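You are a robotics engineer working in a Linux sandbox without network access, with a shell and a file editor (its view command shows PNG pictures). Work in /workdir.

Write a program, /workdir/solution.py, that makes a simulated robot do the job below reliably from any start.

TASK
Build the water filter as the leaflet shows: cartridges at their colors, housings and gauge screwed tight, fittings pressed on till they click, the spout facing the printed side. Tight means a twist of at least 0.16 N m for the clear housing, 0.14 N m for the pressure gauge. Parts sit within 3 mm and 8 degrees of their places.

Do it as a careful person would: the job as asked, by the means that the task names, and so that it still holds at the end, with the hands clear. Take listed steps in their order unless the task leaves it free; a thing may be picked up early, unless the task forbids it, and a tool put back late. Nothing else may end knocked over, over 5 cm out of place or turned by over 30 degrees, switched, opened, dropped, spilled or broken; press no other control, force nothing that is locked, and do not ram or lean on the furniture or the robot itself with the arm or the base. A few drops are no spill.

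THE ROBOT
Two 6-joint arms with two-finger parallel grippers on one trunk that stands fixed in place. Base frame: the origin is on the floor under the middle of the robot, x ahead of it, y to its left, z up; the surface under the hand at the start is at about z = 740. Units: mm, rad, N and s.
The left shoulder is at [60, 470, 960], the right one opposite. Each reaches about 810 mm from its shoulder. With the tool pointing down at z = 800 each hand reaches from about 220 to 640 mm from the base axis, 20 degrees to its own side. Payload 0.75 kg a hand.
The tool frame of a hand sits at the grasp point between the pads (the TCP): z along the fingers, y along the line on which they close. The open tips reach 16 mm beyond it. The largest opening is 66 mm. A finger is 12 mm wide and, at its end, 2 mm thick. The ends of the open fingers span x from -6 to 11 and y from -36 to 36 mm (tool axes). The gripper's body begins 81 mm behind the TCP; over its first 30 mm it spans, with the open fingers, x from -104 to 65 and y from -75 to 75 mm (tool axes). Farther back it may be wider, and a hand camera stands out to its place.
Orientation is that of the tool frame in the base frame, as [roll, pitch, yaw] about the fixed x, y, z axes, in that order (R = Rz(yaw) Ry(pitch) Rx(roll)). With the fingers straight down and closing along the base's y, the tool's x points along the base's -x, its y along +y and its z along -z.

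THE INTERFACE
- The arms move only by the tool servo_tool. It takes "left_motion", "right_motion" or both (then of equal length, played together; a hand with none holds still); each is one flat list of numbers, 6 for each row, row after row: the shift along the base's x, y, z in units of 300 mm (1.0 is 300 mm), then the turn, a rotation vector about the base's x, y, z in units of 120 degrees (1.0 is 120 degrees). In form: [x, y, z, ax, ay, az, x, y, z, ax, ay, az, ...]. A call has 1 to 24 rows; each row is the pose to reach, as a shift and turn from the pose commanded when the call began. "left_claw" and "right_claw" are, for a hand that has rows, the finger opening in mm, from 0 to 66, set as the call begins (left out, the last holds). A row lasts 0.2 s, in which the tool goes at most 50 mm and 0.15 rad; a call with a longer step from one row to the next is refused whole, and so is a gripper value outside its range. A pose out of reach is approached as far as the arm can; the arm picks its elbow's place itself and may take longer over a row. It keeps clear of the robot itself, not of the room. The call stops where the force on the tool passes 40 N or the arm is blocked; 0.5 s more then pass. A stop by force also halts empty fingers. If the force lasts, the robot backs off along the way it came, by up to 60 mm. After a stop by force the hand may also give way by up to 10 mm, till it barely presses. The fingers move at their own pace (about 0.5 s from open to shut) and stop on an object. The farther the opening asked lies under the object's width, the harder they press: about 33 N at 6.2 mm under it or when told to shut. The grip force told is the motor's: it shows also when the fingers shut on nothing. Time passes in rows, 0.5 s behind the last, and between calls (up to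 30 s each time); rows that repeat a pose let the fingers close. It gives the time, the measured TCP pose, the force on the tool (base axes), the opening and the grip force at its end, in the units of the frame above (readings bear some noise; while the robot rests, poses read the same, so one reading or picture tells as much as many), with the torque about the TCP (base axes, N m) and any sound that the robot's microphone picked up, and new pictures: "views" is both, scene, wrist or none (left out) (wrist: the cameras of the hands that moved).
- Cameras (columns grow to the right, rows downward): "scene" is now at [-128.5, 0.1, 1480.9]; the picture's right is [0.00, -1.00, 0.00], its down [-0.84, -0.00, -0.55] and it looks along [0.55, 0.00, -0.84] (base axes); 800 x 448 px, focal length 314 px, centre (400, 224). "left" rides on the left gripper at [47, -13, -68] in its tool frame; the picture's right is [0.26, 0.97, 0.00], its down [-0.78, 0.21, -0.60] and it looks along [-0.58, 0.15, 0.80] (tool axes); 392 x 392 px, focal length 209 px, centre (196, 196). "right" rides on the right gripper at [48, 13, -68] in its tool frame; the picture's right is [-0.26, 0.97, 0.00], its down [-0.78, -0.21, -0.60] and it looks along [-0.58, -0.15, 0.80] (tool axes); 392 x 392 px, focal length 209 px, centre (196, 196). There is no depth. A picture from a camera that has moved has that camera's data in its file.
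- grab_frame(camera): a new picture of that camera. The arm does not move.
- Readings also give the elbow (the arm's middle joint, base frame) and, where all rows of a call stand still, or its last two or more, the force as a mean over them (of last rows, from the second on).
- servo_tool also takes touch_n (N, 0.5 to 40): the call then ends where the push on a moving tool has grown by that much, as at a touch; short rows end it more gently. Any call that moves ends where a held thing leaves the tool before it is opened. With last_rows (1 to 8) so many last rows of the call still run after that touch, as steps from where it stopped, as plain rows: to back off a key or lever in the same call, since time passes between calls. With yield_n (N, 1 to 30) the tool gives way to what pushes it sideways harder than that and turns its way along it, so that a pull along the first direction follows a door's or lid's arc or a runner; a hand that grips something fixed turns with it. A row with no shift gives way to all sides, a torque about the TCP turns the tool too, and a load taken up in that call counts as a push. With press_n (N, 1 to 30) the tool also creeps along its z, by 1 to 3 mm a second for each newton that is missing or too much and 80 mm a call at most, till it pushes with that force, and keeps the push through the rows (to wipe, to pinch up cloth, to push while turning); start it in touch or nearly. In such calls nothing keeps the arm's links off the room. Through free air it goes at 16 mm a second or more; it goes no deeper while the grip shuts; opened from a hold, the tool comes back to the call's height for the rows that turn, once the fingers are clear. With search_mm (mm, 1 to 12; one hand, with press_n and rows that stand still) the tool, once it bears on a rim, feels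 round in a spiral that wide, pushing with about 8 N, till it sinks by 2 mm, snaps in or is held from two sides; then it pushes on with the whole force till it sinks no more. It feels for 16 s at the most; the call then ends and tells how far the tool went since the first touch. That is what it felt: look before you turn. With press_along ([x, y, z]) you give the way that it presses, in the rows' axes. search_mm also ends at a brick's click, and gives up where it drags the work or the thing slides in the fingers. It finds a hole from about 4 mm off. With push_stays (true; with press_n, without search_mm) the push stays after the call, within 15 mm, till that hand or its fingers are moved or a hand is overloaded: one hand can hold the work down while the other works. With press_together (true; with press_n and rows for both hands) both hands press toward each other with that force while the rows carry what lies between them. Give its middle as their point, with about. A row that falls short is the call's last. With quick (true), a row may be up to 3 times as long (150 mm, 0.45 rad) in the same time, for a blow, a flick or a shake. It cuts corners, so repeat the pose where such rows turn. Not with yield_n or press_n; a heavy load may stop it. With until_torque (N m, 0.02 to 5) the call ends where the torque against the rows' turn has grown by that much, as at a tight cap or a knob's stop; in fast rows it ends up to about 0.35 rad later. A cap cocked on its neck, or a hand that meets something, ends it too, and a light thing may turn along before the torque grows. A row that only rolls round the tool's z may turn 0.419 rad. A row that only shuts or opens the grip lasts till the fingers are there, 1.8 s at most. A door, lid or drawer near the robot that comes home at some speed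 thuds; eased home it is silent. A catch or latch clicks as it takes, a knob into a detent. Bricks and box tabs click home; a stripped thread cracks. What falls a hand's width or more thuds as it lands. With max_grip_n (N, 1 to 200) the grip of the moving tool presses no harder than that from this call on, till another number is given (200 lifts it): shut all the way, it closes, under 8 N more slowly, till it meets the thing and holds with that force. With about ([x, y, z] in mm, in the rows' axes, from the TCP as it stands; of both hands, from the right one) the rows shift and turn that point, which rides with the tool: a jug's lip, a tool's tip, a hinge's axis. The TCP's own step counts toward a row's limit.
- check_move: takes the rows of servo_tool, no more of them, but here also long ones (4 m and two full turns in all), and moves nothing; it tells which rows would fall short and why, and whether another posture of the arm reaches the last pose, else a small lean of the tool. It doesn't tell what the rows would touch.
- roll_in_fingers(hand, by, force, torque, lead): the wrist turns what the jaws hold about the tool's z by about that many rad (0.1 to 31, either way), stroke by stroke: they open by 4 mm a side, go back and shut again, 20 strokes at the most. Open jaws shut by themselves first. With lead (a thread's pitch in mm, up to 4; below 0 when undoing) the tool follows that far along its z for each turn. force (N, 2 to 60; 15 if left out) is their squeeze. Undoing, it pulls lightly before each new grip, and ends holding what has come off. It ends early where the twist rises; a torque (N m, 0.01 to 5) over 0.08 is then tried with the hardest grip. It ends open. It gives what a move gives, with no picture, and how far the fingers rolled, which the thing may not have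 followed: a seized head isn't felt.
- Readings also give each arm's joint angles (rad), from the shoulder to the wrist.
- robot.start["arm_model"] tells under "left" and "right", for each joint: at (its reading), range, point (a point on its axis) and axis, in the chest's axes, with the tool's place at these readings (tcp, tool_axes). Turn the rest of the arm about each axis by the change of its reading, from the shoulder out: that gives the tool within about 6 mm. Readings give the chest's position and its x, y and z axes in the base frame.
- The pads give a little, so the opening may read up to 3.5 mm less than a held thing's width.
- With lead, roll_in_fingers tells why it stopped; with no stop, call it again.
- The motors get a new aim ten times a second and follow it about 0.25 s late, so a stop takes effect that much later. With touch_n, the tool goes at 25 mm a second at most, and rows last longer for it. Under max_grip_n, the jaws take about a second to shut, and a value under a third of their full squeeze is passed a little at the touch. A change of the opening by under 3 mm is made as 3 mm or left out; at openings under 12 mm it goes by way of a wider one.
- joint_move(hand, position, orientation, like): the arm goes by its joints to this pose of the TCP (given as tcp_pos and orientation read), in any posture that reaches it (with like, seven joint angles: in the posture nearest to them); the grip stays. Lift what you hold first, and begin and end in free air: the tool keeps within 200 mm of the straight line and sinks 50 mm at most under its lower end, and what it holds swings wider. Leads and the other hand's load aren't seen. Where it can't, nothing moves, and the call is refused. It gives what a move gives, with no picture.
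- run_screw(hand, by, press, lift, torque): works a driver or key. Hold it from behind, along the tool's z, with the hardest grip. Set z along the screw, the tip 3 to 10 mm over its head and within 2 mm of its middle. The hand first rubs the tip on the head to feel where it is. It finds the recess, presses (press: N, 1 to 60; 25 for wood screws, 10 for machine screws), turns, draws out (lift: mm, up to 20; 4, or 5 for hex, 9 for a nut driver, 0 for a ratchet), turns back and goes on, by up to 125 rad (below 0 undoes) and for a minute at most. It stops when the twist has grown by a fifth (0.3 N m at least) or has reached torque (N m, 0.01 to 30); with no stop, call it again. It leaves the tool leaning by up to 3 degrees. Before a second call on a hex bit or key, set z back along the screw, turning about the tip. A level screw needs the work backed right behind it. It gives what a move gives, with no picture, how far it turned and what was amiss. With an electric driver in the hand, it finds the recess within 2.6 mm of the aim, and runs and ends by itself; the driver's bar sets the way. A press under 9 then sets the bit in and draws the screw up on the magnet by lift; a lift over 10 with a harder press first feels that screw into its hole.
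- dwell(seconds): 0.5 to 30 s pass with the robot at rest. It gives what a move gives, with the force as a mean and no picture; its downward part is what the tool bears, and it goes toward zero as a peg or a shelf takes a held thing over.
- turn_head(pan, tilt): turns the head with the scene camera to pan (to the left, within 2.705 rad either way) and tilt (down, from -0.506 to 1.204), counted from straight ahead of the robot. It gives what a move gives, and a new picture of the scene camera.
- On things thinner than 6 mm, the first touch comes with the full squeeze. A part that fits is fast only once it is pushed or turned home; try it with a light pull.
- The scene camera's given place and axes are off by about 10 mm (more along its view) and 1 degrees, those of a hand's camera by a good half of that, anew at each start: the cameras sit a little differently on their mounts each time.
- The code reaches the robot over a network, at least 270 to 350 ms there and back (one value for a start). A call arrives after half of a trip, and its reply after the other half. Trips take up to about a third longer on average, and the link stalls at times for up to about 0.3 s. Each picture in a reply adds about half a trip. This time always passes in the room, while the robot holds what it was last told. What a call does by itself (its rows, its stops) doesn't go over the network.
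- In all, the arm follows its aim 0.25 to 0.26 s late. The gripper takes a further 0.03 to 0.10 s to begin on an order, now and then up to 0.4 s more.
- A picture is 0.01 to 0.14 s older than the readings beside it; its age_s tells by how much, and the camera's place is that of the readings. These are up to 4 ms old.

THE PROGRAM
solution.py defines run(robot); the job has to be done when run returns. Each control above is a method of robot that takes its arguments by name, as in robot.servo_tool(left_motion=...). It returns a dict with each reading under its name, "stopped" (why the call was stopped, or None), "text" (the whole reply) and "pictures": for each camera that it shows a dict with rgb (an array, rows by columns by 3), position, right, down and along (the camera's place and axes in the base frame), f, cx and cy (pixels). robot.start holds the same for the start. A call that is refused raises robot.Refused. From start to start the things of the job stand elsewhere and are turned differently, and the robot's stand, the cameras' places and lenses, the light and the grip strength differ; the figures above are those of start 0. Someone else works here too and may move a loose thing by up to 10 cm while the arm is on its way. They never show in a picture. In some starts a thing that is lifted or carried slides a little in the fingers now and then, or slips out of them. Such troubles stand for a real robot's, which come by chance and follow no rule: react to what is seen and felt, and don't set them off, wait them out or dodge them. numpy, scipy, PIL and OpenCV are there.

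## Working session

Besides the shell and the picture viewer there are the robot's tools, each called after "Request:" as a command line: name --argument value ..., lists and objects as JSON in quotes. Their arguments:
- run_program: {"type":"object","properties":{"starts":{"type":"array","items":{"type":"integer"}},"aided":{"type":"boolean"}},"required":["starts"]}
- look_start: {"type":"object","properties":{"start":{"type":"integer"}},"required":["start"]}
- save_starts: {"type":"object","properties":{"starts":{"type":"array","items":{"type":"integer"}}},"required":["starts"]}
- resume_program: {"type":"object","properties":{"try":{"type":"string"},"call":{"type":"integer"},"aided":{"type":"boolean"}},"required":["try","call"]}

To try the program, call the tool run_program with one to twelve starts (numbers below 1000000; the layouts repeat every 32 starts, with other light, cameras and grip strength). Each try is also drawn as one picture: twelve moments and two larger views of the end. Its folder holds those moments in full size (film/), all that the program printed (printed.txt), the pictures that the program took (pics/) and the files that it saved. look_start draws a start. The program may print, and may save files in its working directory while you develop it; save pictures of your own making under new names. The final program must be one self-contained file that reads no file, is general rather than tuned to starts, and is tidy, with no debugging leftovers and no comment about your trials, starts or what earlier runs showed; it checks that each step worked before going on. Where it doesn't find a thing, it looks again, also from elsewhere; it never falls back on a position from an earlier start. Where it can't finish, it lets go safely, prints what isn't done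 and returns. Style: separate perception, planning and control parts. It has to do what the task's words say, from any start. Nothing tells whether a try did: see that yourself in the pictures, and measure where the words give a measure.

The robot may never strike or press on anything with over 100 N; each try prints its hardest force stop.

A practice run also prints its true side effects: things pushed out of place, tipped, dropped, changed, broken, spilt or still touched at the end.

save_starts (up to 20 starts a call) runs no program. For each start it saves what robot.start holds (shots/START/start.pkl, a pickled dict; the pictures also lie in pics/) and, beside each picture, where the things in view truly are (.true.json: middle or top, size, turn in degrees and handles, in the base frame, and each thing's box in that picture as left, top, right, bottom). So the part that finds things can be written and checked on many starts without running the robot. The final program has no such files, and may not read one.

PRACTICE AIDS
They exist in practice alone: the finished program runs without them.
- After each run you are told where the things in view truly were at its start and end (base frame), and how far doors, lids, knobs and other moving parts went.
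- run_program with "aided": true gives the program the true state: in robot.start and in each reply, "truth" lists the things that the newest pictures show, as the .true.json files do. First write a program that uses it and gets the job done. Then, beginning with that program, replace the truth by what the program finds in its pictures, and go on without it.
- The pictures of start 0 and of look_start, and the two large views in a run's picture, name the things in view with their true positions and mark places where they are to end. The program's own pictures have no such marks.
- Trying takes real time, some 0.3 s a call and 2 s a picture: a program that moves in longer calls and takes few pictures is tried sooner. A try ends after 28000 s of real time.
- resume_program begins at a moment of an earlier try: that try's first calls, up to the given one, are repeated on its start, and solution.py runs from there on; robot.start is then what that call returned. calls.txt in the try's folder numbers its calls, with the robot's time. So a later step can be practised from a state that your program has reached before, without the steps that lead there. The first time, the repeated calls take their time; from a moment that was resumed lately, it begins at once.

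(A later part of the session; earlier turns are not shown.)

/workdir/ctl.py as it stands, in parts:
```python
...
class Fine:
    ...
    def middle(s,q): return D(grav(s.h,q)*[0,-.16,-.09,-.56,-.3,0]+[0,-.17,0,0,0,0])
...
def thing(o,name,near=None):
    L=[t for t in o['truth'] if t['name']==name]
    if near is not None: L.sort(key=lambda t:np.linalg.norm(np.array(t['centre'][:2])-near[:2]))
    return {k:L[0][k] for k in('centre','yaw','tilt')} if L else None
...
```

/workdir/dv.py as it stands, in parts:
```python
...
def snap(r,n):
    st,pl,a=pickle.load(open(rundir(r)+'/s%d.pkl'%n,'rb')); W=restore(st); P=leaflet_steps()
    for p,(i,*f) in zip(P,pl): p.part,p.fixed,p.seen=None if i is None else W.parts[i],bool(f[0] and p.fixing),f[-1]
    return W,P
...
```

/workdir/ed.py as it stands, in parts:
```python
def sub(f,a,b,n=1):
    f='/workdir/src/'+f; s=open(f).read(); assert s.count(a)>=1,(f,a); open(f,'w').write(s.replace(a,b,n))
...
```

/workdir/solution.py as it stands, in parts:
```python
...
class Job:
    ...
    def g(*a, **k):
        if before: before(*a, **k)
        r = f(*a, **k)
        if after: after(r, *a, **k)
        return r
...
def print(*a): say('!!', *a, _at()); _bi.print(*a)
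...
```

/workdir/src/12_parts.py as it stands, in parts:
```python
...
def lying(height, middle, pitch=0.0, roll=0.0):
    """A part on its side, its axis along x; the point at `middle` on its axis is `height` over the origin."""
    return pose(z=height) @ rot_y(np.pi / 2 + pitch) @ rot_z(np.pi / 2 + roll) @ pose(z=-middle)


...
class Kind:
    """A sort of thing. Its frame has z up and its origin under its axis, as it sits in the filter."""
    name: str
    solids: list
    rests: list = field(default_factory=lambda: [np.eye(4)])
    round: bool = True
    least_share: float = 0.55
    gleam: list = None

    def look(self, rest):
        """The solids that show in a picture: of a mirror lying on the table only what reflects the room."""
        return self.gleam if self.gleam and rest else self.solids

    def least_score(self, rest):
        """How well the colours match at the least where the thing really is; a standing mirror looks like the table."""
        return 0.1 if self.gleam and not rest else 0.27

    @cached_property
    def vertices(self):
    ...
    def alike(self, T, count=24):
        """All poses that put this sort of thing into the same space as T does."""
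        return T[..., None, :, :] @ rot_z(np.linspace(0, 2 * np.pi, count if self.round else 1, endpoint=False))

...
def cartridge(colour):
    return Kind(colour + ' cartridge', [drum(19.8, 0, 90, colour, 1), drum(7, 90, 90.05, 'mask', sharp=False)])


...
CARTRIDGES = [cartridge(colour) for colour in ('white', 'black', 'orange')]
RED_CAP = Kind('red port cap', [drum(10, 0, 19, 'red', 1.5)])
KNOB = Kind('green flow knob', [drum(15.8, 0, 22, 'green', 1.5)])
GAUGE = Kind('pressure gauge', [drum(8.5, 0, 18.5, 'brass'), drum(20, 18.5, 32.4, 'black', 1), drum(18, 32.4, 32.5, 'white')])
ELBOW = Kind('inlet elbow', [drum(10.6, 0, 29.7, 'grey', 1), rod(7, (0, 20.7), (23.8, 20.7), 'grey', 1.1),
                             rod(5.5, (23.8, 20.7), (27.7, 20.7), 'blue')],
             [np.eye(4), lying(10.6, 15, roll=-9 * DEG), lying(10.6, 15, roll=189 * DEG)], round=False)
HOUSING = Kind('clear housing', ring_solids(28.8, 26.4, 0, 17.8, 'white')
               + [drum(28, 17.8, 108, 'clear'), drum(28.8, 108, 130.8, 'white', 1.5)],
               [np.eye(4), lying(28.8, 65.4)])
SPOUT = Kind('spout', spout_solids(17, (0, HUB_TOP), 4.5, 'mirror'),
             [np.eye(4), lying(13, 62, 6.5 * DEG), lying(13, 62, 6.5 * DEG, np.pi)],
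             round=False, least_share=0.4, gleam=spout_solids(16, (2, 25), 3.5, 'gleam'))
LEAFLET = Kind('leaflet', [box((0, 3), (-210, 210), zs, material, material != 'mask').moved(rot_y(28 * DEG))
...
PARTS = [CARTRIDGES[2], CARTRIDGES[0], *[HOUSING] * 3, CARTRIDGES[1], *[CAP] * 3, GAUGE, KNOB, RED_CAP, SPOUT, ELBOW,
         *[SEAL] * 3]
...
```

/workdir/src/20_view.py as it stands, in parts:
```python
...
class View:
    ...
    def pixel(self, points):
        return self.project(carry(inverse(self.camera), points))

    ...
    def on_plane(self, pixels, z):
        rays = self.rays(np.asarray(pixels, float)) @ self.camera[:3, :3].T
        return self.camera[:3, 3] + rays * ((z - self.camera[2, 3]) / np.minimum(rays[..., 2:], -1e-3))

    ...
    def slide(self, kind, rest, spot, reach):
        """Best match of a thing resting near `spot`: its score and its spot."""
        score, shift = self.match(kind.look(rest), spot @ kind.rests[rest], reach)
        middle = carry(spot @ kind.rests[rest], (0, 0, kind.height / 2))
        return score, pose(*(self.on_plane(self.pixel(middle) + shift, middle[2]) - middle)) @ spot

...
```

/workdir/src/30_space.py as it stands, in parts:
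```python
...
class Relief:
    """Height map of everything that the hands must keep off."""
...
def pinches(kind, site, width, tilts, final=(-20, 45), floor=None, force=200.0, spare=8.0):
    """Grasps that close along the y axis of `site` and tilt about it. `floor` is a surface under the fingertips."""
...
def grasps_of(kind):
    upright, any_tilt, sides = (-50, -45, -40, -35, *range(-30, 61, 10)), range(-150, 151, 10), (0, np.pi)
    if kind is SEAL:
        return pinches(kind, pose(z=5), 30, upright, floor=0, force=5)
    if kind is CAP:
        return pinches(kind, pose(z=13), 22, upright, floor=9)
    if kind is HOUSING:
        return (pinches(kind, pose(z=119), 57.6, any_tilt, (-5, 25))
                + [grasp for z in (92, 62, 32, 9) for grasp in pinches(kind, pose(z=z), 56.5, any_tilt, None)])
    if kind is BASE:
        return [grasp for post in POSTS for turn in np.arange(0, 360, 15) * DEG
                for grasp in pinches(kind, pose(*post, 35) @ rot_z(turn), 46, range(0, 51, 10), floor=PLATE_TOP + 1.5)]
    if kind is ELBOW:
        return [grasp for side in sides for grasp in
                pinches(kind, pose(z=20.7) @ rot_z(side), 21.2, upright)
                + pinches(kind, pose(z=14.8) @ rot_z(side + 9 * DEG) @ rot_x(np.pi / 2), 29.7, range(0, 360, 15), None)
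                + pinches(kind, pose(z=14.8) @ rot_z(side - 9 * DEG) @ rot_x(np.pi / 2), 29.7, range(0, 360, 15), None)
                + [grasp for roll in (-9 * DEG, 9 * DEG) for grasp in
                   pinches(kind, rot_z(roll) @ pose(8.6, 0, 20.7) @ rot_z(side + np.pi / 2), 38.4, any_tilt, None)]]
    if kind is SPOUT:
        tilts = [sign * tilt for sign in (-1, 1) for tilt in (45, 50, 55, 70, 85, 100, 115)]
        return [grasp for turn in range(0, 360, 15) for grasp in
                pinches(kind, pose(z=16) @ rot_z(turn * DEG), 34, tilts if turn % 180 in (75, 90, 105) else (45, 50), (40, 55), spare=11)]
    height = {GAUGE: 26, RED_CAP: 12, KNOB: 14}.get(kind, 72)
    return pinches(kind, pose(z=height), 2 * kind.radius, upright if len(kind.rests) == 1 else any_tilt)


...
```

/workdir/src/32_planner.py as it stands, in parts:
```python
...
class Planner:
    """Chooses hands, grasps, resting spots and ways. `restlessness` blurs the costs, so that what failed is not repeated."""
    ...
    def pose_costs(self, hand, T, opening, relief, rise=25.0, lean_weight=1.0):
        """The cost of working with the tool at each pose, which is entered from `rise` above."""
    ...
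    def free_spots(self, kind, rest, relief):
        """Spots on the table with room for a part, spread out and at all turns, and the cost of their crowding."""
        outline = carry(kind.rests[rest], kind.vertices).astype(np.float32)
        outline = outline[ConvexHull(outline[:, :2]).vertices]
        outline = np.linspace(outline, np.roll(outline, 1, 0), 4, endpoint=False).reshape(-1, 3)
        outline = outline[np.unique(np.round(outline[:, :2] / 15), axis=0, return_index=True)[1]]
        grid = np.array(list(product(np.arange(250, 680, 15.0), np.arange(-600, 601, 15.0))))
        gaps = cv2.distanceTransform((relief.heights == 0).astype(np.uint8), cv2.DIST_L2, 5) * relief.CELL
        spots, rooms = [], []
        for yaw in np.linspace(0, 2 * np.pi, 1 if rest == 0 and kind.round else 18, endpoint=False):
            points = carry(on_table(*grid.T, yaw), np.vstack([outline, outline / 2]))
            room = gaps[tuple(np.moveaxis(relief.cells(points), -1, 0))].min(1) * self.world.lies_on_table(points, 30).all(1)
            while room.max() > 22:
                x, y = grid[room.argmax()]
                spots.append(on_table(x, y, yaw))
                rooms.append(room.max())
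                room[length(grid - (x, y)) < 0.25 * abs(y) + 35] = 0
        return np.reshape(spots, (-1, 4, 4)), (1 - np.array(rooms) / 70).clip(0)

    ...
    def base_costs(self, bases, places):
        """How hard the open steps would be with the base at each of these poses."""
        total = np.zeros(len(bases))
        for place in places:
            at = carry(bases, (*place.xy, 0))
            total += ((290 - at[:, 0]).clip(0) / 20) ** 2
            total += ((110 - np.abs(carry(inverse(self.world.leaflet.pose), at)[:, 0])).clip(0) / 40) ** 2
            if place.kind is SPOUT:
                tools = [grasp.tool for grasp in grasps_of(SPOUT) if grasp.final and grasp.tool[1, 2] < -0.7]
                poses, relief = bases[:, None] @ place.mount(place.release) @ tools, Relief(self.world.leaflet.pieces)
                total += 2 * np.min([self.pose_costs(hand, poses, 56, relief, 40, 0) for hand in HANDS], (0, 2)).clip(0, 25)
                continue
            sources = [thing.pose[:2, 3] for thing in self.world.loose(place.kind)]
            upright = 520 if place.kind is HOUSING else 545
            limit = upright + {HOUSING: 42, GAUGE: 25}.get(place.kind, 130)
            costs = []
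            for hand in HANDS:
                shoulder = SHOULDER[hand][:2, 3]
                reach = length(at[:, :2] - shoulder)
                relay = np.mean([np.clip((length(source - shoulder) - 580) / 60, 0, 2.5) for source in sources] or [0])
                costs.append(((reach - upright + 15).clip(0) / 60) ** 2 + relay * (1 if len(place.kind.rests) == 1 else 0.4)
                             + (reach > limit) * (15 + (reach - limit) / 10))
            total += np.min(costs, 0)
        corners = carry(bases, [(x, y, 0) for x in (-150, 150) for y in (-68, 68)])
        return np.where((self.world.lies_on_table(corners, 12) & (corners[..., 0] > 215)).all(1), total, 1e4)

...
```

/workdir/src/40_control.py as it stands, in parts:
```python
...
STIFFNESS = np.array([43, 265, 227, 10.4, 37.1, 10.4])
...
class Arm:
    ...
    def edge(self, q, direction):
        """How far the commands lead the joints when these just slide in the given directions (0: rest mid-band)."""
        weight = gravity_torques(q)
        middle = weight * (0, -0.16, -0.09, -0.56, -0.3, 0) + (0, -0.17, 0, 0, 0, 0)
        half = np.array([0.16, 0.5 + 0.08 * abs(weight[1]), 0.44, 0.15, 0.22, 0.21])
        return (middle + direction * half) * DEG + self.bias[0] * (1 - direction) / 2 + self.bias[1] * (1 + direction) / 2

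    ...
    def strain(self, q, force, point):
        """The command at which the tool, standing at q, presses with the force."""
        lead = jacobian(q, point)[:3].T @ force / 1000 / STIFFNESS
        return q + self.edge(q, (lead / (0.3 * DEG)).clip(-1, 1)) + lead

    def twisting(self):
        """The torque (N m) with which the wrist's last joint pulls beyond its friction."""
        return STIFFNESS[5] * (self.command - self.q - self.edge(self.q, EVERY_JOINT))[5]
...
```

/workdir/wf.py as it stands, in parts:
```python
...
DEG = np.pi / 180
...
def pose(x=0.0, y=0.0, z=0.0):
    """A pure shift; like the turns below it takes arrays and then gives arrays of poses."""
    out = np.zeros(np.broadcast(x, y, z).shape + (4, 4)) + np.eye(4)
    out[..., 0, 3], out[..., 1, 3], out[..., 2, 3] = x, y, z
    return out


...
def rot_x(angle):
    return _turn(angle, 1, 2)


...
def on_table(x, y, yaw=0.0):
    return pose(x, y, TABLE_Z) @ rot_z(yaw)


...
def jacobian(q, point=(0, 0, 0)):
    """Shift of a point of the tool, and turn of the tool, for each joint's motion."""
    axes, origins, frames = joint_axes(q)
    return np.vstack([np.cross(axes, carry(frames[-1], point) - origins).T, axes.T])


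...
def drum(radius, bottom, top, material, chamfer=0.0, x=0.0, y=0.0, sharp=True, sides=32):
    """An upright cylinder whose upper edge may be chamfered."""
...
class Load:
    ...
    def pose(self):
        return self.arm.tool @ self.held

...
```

```bash
cd /workdir; python3 - <<'E'
from ed import *
sub('12_parts.py','''    """A sort of thing. Its frame has z up and its origin under its axis, as it sits in the filter."""
    name: str
    solids: list
    rests: list = field(default_factory=lambda: [np.eye(4)])
    round: bool = True
''','''    """A sort of thing. Its frame has z up and its origin under its axis, as it sits in the filter.

    `rests` are its poses on the table, upright first; if it `stands`, it is in the others only when it has toppled.
    """
    name: str
    solids: list
    rests: list = field(default_factory=lambda: [np.eye(4)])
    stands: bool = True
    round: bool = True
''')
sub('12_parts.py','''[drum(19.8, 0, 90, colour, 1), drum(7, 90, 90.05, 'mask', sharp=False)])''','''[drum(19.8, 0, 90, colour, 1), drum(7, 90, 90.05, 'mask', sharp=False)],
                [np.eye(4), lying(19.8, 45)])''')
sub('12_parts.py','''drum(18, 32.4, 32.5, 'white')])''','''drum(18, 32.4, 32.5, 'white')],
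             [np.eye(4), lying(20, 20), lying(17, 18.5, -32 * DEG), pose(z=32.5) @ rot_x(np.pi)])''')
sub('12_parts.py','''lying(10.6, 15, roll=189 * DEG)], round=False)''','''lying(10.6, 15, roll=189 * DEG)], stands=False, round=False)''')
sub('12_parts.py','''[np.eye(4), lying(28.8, 65.4)])''','''[np.eye(4), lying(28.8, 65.4)], stands=False)''')
sub('12_parts.py','''             round=False, least_share=0.4,''','''             stands=False, round=False, least_share=0.4,''')
sub('20_view.py','''        return score, pose(*(self.on_plane(self.pixel(middle) + shift, middle[2]) - middle)) @ spot''',
'''        handicap = 0.08 * (kind.stands and rest > 0)
        return score - handicap, pose(*(self.on_plane(self.pixel(middle) + shift, middle[2]) - middle)) @ spot''')
sub('32_planner.py','relay * (1 if len(place.kind.rests) == 1 else 0.4)','relay * (1 if place.kind.stands else 0.4)')
sub('32_planner.py','1 if rest == 0 and kind.round else 18, endpoint=False)','18 if len(kind.yaws(kind.rests[rest])) > 1 else 1, endpoint=False)')
sub('30_space.py','''    height = {GAUGE: 26, RED_CAP: 12, KNOB: 14}.get(kind, 72)
    return pinches(kind, pose(z=height), 2 * kind.radius, upright if len(kind.rests) == 1 else any_tilt)''',
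'''    height = {GAUGE: 26, RED_CAP: 12, KNOB: 14}.get(kind, 72)
    grasps = pinches(kind, pose(z=height), 2 * kind.radius, upright if len(kind.rests) == 1 else sorted({*upright, *any_tilt}))
    return grasps + (pinches(kind, pose(z=8), 17, range(120, 241, 10), None) if kind is GAUGE else [])''')
sub('40_control.py','''        """The command at which the tool, standing at q, presses with the force."""
        lead = jacobian(q, point)[:3].T @ force / 1000 / STIFFNESS
        return q + self.edge(q, (lead / (0.3 * DEG)).clip(-1, 1)) + lead''','''        """The command at which the tool, standing at q, presses with the force.

        The elbow rests mid-band, as its friction would read as a large force.
        """
        lead = jacobian(q, point)[:3].T @ force / 1000 / STIFFNESS
        return q + self.edge(q, (lead / (0.3 * DEG)).clip(-1, 1) * (1, 1, 0, 1, 1, 1)) + lead''')
E
cat > t38.py <<'E'
from dv import *
W,P=snap('032_start9',221); pl=Planner(W); W.calibration.state[:36]=0; R=Relief([])
for k in dict.fromkeys(PARTS):
    if k in CARTRIDGES[1:]: continue
    for r,rest in enumerate(k.rests):
        row=''
        for d in (560,620,660,690,720,750,780):
            yaws=np.arange(0,360,10)*DEG if len(k.yaws(rest))>1 else np.zeros(1)
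            T=k.alike(on_table(60+d,-470,yaws)@rest,24 if len(yaws)==1 else 4)
            c=np.stack([pl.pose_costs('right',T@g.tool,g.opening,R) for g in grasps_of(k)],-1)
            row+=' %3.0f'%(100*np.isfinite(c).any((1,2)).mean())
        print('%-18s'%k.name,r,len(grasps_of(k)),row,flush=True)
E
python3 t38.py
```

```text
white cartridge    0 33  100 100 100 100 100 100   0
white cartridge    1 33  100  78  56  44  19  11   0
clear housing      0 123  100 100 100 100 100 100   0
clear housing      1 123  100  83  72  61  50  39  11
blue cap           0 14  100 100 100 100 100   0   0
pressure gauge     0 46  100 100 100 100 100   0   0
pressure gauge     1 46  100  83  61  50  33   0   0
pressure gauge     2 46  100  78  61  44  19   0   0
pressure gauge     3 46  100 100 100 100 100   0   0
green flow knob    0 14  100 100 100 100   0   0   0
red port cap       0 14  100 100 100 100   0   0   0
spout              0 106  100 100 100  92  78   0   0
spout              1 106  100 100  78  42   6   0   0
spout              2 106  100 100  78  42   6   0   0
inlet elbow        0 248  100 100 100 100  61   0   0
inlet elbow        1 248  100  97  97  78  25   0   0
inlet elbow        2 248  100  97  97  72  28   0   0
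rubber seal        0 14  100 100 100 100   0   0   0
```

```bash
cd /workdir; wc -l src/*.py; cat build.py; ls; ls runs | tail -30
```

```text
   115 src/00_geometry.py
   147 src/10_models.py
   169 src/12_parts.py
   322 src/20_view.py
    91 src/22_calibration.py
   244 src/24_world.py
   142 src/30_space.py
   338 src/32_planner.py
   263 src/40_control.py
   504 src/50_job.py
  2335 total
import glob,sys
src=''.join(open(f).read() for f in sorted(glob.glob('/workdir/src/*.py')))
open('/workdir/wf.py','w').write(src)
if 'final' in sys.argv: open('/workdir/solution.py','w').write(src)
if 'dbg' in sys.argv: open('/workdir/solution.py','w').write(src+open('/workdir/dbg.txt').read()+''.join(open(f).read() for f in sys.argv[2:]))
__pycache__
adj.py
ba.py
ba2.py
basep.pkl
build.py
cal.pkl
cal2.pkl
cals.pkl
ctl.py
dbg.txt
dev.py
dv.py
ed.py
fake.py
fing.py
fit.py
fric.py
fric2.py
held_cases.pkl
hs.py
kin.py
kin2.py
lib0.py
lint.py
mont.py
parts_ba.py
pics
runs
shots
solution.py
sp.py
sq.py
src
start0
t1.py
t10.py
t11.py
t12.py
t13.py
t14.py
t15.py
t16.py
t17.py
t18.py
t19.py
t2.py
t20.py
t21.py
t22.py
t23.py
t24.py
t25.py
t26.py
t27.py
t28.py
t29.py
t3.py
t30.py
t31.py
t32.py
t33.py
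t34.py
t35.py
t36.py
t37.py
t38.py
t4.py
t5.py
t6.py
t7.py
t8.py
t9.py
tab.py
v
wf.py
x_exp.py
x_only.py
027_start5
027_start6
028_start0
028_start14
028_start15
028_start16
028_start3
028_start7
029_start0
030_start0
031_start0
031_start1
031_start14
031_start15
031_start16
031_start2
031_start3
031_start7
032_start10
032_start11
032_start12
032_start14
032_start4
032_start5
032_start6
032_start7
032_start8
032_start9
033_start9
034_start14
```

```bash
cd /workdir; cat src/40_control.py
```

```text
# ========================================================================================= control

class Mishap(Exception):
    """A step did not go as it should."""


class Link:
    """The connection to the robot, its newest reading, and whether a click was heard."""

    def __init__(self, robot):
        self.robot, self.reading, self.clicked = robot, robot.start, False

    def call(self, control, **arguments):
        try:
            self.reading = getattr(self.robot, control)(**arguments)
        except self.robot.Refused as refusal:
            raise Mishap(f'{control} was refused: {refusal}')
        self.clicked |= any(word in str(self.reading.get('heard', '')) for word in ('snap', 'click'))
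        return self.reading

    def overview(self):
        return self.call('turn_head', pan=0.0, tilt=0.87)


STIFFNESS = np.array([43, 265, 227, 10.4, 37.1, 10.4])
EVERY_JOINT = np.ones(6)


class Arm:
    """One soft arm. A joint moves only once its command is beyond the edge of a band of friction around it.

    Poses are true tool poses; `point` is the point of the tool frame that has to be exact.
    """

    def __init__(self, link, hand, calibration):
        self.link, self.hand, self.calibration = link, hand, calibration
        self.bias, self.drag = np.zeros((2, 6)), 5.0
        self.resync()

    def read(self, name):
        return self.link.reading[f'{self.hand}_{name}']

    @property
    def q(self):
        return joint_reading(self.link.reading, self.hand)

    @property
    def tool(self):
        return self.calibration.tool(self.hand, self.q)

    @property
    def width(self):
        return self.read('gripper_width')

    def posture(self, T):
        q = self.calibration.joints(self.hand, T)
        if not ((q > JOINT_LOW) & (q < JOINT_HIGH)).all():
            raise Mishap('a pose is out of reach')
        return q

    def error(self, T, point):
        tool = self.tool
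        return np.r_[carry(T, point) - carry(tool, point), rotation_vector(T @ inverse(tool))]

    def edge(self, q, direction):
        """How far the commands lead the joints when these just slide in the given directions (0: rest mid-band)."""
        weight = gravity_torques(q)
        middle = weight * (0, -0.16, -0.09, -0.56, -0.3, 0) + (0, -0.17, 0, 0, 0, 0)
        half = np.array([0.16, 0.5 + 0.08 * abs(weight[1]), 0.44, 0.15, 0.22, 0.21])
        return (middle + direction * half) * DEG + self.bias[0] * (1 - direction) / 2 + self.bias[1] * (1 + direction) / 2

    def bearing(self):
        """The upward force on the tool, from the torque of the shoulder, less that joint's friction on the way down."""
        axes, origins, frames = joint_axes(self.q)
        return -axes[1] @ np.cross(origins[3], self.read('ft_force')) / length(frames[-1][:2, 3]) - self.drag

    # ---- commands

    def resync(self):
        """Makes the robot's commanded pose a known one, at which the arm rests."""
        self.command = self.q + self.edge(self.q, 0 * EVERY_JOINT)
        T = SHOULDER[self.hand] @ forward(self.command)
        self.link.call('joint_move', hand=self.hand, position=T[:3, 3].tolist(),
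                       orientation=Rotation.from_matrix(T[:3, :3]).as_euler('xyz').tolist(),
                       like=np.insert(self.command * JOINT_SIGN[self.hand], 2, 0).tolist())

    @staticmethod
    def subdivide(commands):
        """The rows that lead through the commands without a step that is too long."""
        rows = []
        for start, end in zip(commands, commands[1:]):
            most_turn, count = (0.4 if np.allclose(start[:5], end[:5], 0, 1e-9) else 0.14), 1
            while True:
                poses = forward(np.linspace(start, end, count + 1))
                steps = np.array([between(A, B) for A, B in zip(poses, poses[1:])])
                excess = max(length(steps[:, :3]).max() / 45, length(steps[:, 3:]).max() / most_turn,
                             np.abs(end - start).max() / count / 0.4)
                if excess <= 1:
                    break
                count = int(count * excess) + 1
            rows += list(np.linspace(start, end, count + 1)[1:])
        return rows

    def send(self, commands, claw=None, **options):
        """Plays joint commands. False if a torque limit ended them."""
        rows = self.subdivide([self.command, *commands])
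        if claw is not None:
            options[self.hand + '_claw'] = float(claw)
        while rows:
            count, start = len(rows) if len(rows) <= 24 else 18, forward(self.command)
            motion = [np.r_[(T - start)[:3, 3] / 300, rotation_vector(T @ inverse(start)) / (120 * DEG)]
                      for T in forward(rows[:count])]
            reading = self.link.call('servo_tool', **{self.hand + '_motion': np.ravel(motion).tolist()}, **options)
            self.command, rows = rows[count - 1], rows[count:]
            if reading['stopped'] or 'out of reach' in reading['text']:
                miss = between(forward(self.command), forward(self.q))
                self.resync()
                if 'the torque grew' in str(reading['stopped']):
                    return False
                if reading['stopped'] or length(miss[:3]) > 20 or length(miss[3:]) > 0.2:
                    raise Mishap(reading['stopped'] or 'a pose is out of reach')
        return True

    def follow(self, postures, **options):
        """Goes through free air by way of these postures, and learns about friction from where it ends."""
        start = self.q
        steps = np.diff([start, *postures], axis=0)
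        commands = [q + self.edge(q, (step / max(0.04 * np.abs(step).max(), 0.02 * DEG)).clip(-1, 1))
                    for q, step in zip(postures, steps)]
        self.send(commands + commands[-1:], **options)
        last, direction = steps[-1], np.sign(steps[-1])
        miss = self.command - self.q - self.edge(self.q, direction)
        sliding = np.abs(last) > max(0.15 * DEG, 0.04 * np.abs(last).max())
        for joint in np.flatnonzero(sliding & (np.abs(miss) < 0.6 * DEG)):
            self.bias[int(last[joint] > 0), joint] += 0.15 * miss[joint]
        self.bias = self.bias.clip(-0.35 * DEG, 0.35 * DEG)
        if last[1] > 0.2 * DEG and self.q[1] - start[1] > DEG:
            self.drag += 0.3 * self.bearing()

    def line(self, T, step=12.0, **options):
        start = self.tool
        change = between(start, T)
        count = int(max(length(change[:3]) / step, length(change[3:]) / 0.12)) + 1
        self.follow([self.posture(blend(start, T, share)) for share in np.linspace(0, 1, count + 1)[1:]], **options)

    def relax(self):
        self.send([self.q + self.edge(self.q, 0 * EVERY_JOINT)])

    def photograph(self):
        self.send([self.command], views='wrist')
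        return self.link.reading

    def grip(self, force):
        self.send([self.command] * (4 if force > 100 else 8 if force > 8 else 14), claw=0, max_grip_n=force)

    def open(self, opening):
        self.send([self.command] * 3, claw=opening, max_grip_n=200)

    def roll(self, angle, pace, **options):
        count = int(abs(angle) / pace) + 1
        return self.send(self.command + np.outer(np.linspace(0, angle, count + 1)[1:], np.eye(6)[5]), **options)

    def strain(self, q, force, point):
        """The command at which the tool, standing at q, presses with the force.

        The elbow rests mid-band, as its friction would read as a large force.
        """
        lead = jacobian(q, point)[:3].T @ force / 1000 / STIFFNESS
        return q + self.edge(q, (lead / (0.3 * DEG)).clip(-1, 1) * (1, 1, 0, 1, 1, 1)) + lead

    def twisting(self):
        """The torque (N m) with which the wrist's last joint pulls beyond its friction."""
        return STIFFNESS[5] * (self.command - self.q - self.edge(self.q, EVERY_JOINT))[5]

    # ---- fine motion

    def correction(self, J, wanted, reluctance, joints):
        """The joint motion that gives the wanted one, preferring joints that are about to slide, and the lead it needs."""
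        q, count = self.q, len(joints)
        lead = self.command - q
        slack = np.r_[(self.edge(q, EVERY_JOINT) - lead)[joints], (lead - self.edge(q, -EVERY_JOINT))[joints]].clip(0)
        penalty = np.diag(1 / np.tile(reluctance, 2) / DEG + slack / (0.37 * DEG) ** 2)
        both = nnls(np.vstack([np.hstack([J, -J]), penalty]), np.r_[wanted, np.zeros(2 * count)], maxiter=500)[0]
        motion = both[:count] - both[count:]
        lead = np.where(motion > 0, slack[:count], -slack[count:]) * np.where(np.abs(motion) > 0.3 * DEG, 1, 0.7)
        return np.where(np.abs(motion) > 0.02 * DEG, 0.8 * motion + lead, 0)

    def nudge(self, T, point):
        weights = 1 / np.array([0.3, 0.3, 0.7, 0.5 * DEG, 0.5 * DEG, 0.7 * DEG])
        self.send([self.command + self.correction(jacobian(self.q, point) * weights[:, None], self.error(T, point) * weights,
                                                  np.full(6, 1.5), np.arange(6))])

    def settle(self, T, point, tolerance=0.7, tries=8):
        for _ in range(tries):
            if length(self.error(T, point) / (1, 1, 2, 1.7 * DEG, 1.7 * DEG, 2.5 * DEG)) < tolerance:
                break
            self.nudge(T, point)

    def glide(self, T, point, step=3.0, limit=4.0):
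        """Creeps straight down to T until it meets something; gives the height that is left."""
        left = -self.error(T, point)[2]
        for _ in range(12 + int(left)):
            if left < 0.6:
                break
            self.nudge(raised(T, max(0, left - step)), point)
            before, left = left, -self.error(T, point)[2]
            if before - left < 0.3 * min(step, before) and self.bearing() > limit:
                break
        return left

    def line_up(self, T, point):
        """Sets all joints but the shoulder so that the shoulder alone will bring the tool down to T."""
        weights, others = 1 / np.array([0.2, 0.2, 0.6 * DEG, 0.6 * DEG, DEG]), np.array([0, 2, 3, 4, 5])
        for _ in range(14):
            q = self.q
            resting = (q + self.edge(q, 0 * EVERY_JOINT))[2]
            for _ in range(3):
                q[1] += (carry(T, point) - carry(self.calibration.tool(self.hand, q), point))[2] / jacobian(q, point)[2, 1]
            tool, J, command = self.calibration.tool(self.hand, q), jacobian(q, point), self.command.copy()
            error = np.r_[(carry(T, point) - carry(tool, point))[:2], rotation_vector(T @ inverse(tool))]
            if length(error[:2]) > 0.4 or length(error[2:4]) > 1.2 * DEG:
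                J = np.delete(J - np.outer(J[:, 1], J[2] / J[2, 1]), 2, 0)[:, others]
                command[others] += self.correction(J * weights[:, None], error * weights, (0.7, 0.4, 1.5, 1.5, 1.5), others)
            elif abs(command[2] - resting) < 0.15 * DEG:
                break
            if command[2] == self.command[2]:
                command[2] = resting
            self.send([command])

    def sink(self, T, point, step=2.0, limit=4.0):
        """Lowers the tool by the shoulder alone to the height of T, until it meets something; gives the height left."""
        left = -self.error(T, point)[2]
        for _ in range(30):
            if left < 0.5:
                break
            q, command = self.q, self.command.copy()
            command[1] = max(command[1], (q + self.edge(q, EVERY_JOINT))[1] - 0.1 * DEG)
            command[1] -= min(left, step) / jacobian(q, point)[2, 1]
            self.send([command])
            before, left = left, -self.error(T, point)[2]
            if before - left < 0.3 * min(step, before) and self.bearing() > limit:
                break
        return left

    def enter(self, T, point, depth, limit):
        """Passes through T, exactly just below it, and goes on down by `depth`; gives the depth that is left."""
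        self.line(raised(T, 5), 5)
        self.line_up(raised(T, -1), point)
        return self.sink(raised(T, -depth), point, limit=limit)

    def haul(self, poses):
        """Pulls something heavy along the tool poses, taking most of its weight off the table meanwhile."""
        start, lead = self.tool, jacobian(self.q, PAD)[:3].T @ (0, 0, 5) / 1000 / STIFFNESS
        for T in raised(np.array([start, start, *poses, poses[-1]]), 2):
            q = self.posture(T)
            self.send(np.linspace(self.command, q + self.edge(q, ((q - self.q) / (0.3 * DEG)).clip(-1, 1)) + lead, 4)[1:])
            lead = (lead + 0.5 * (q - self.q)).clip(-HAUL_TORQUES / STIFFNESS, HAUL_TORQUES / STIFFNESS)
        self.line(poses[-1])


HAUL_TORQUES = np.array([5, 4, 3, 1.5, 2, 1])
```

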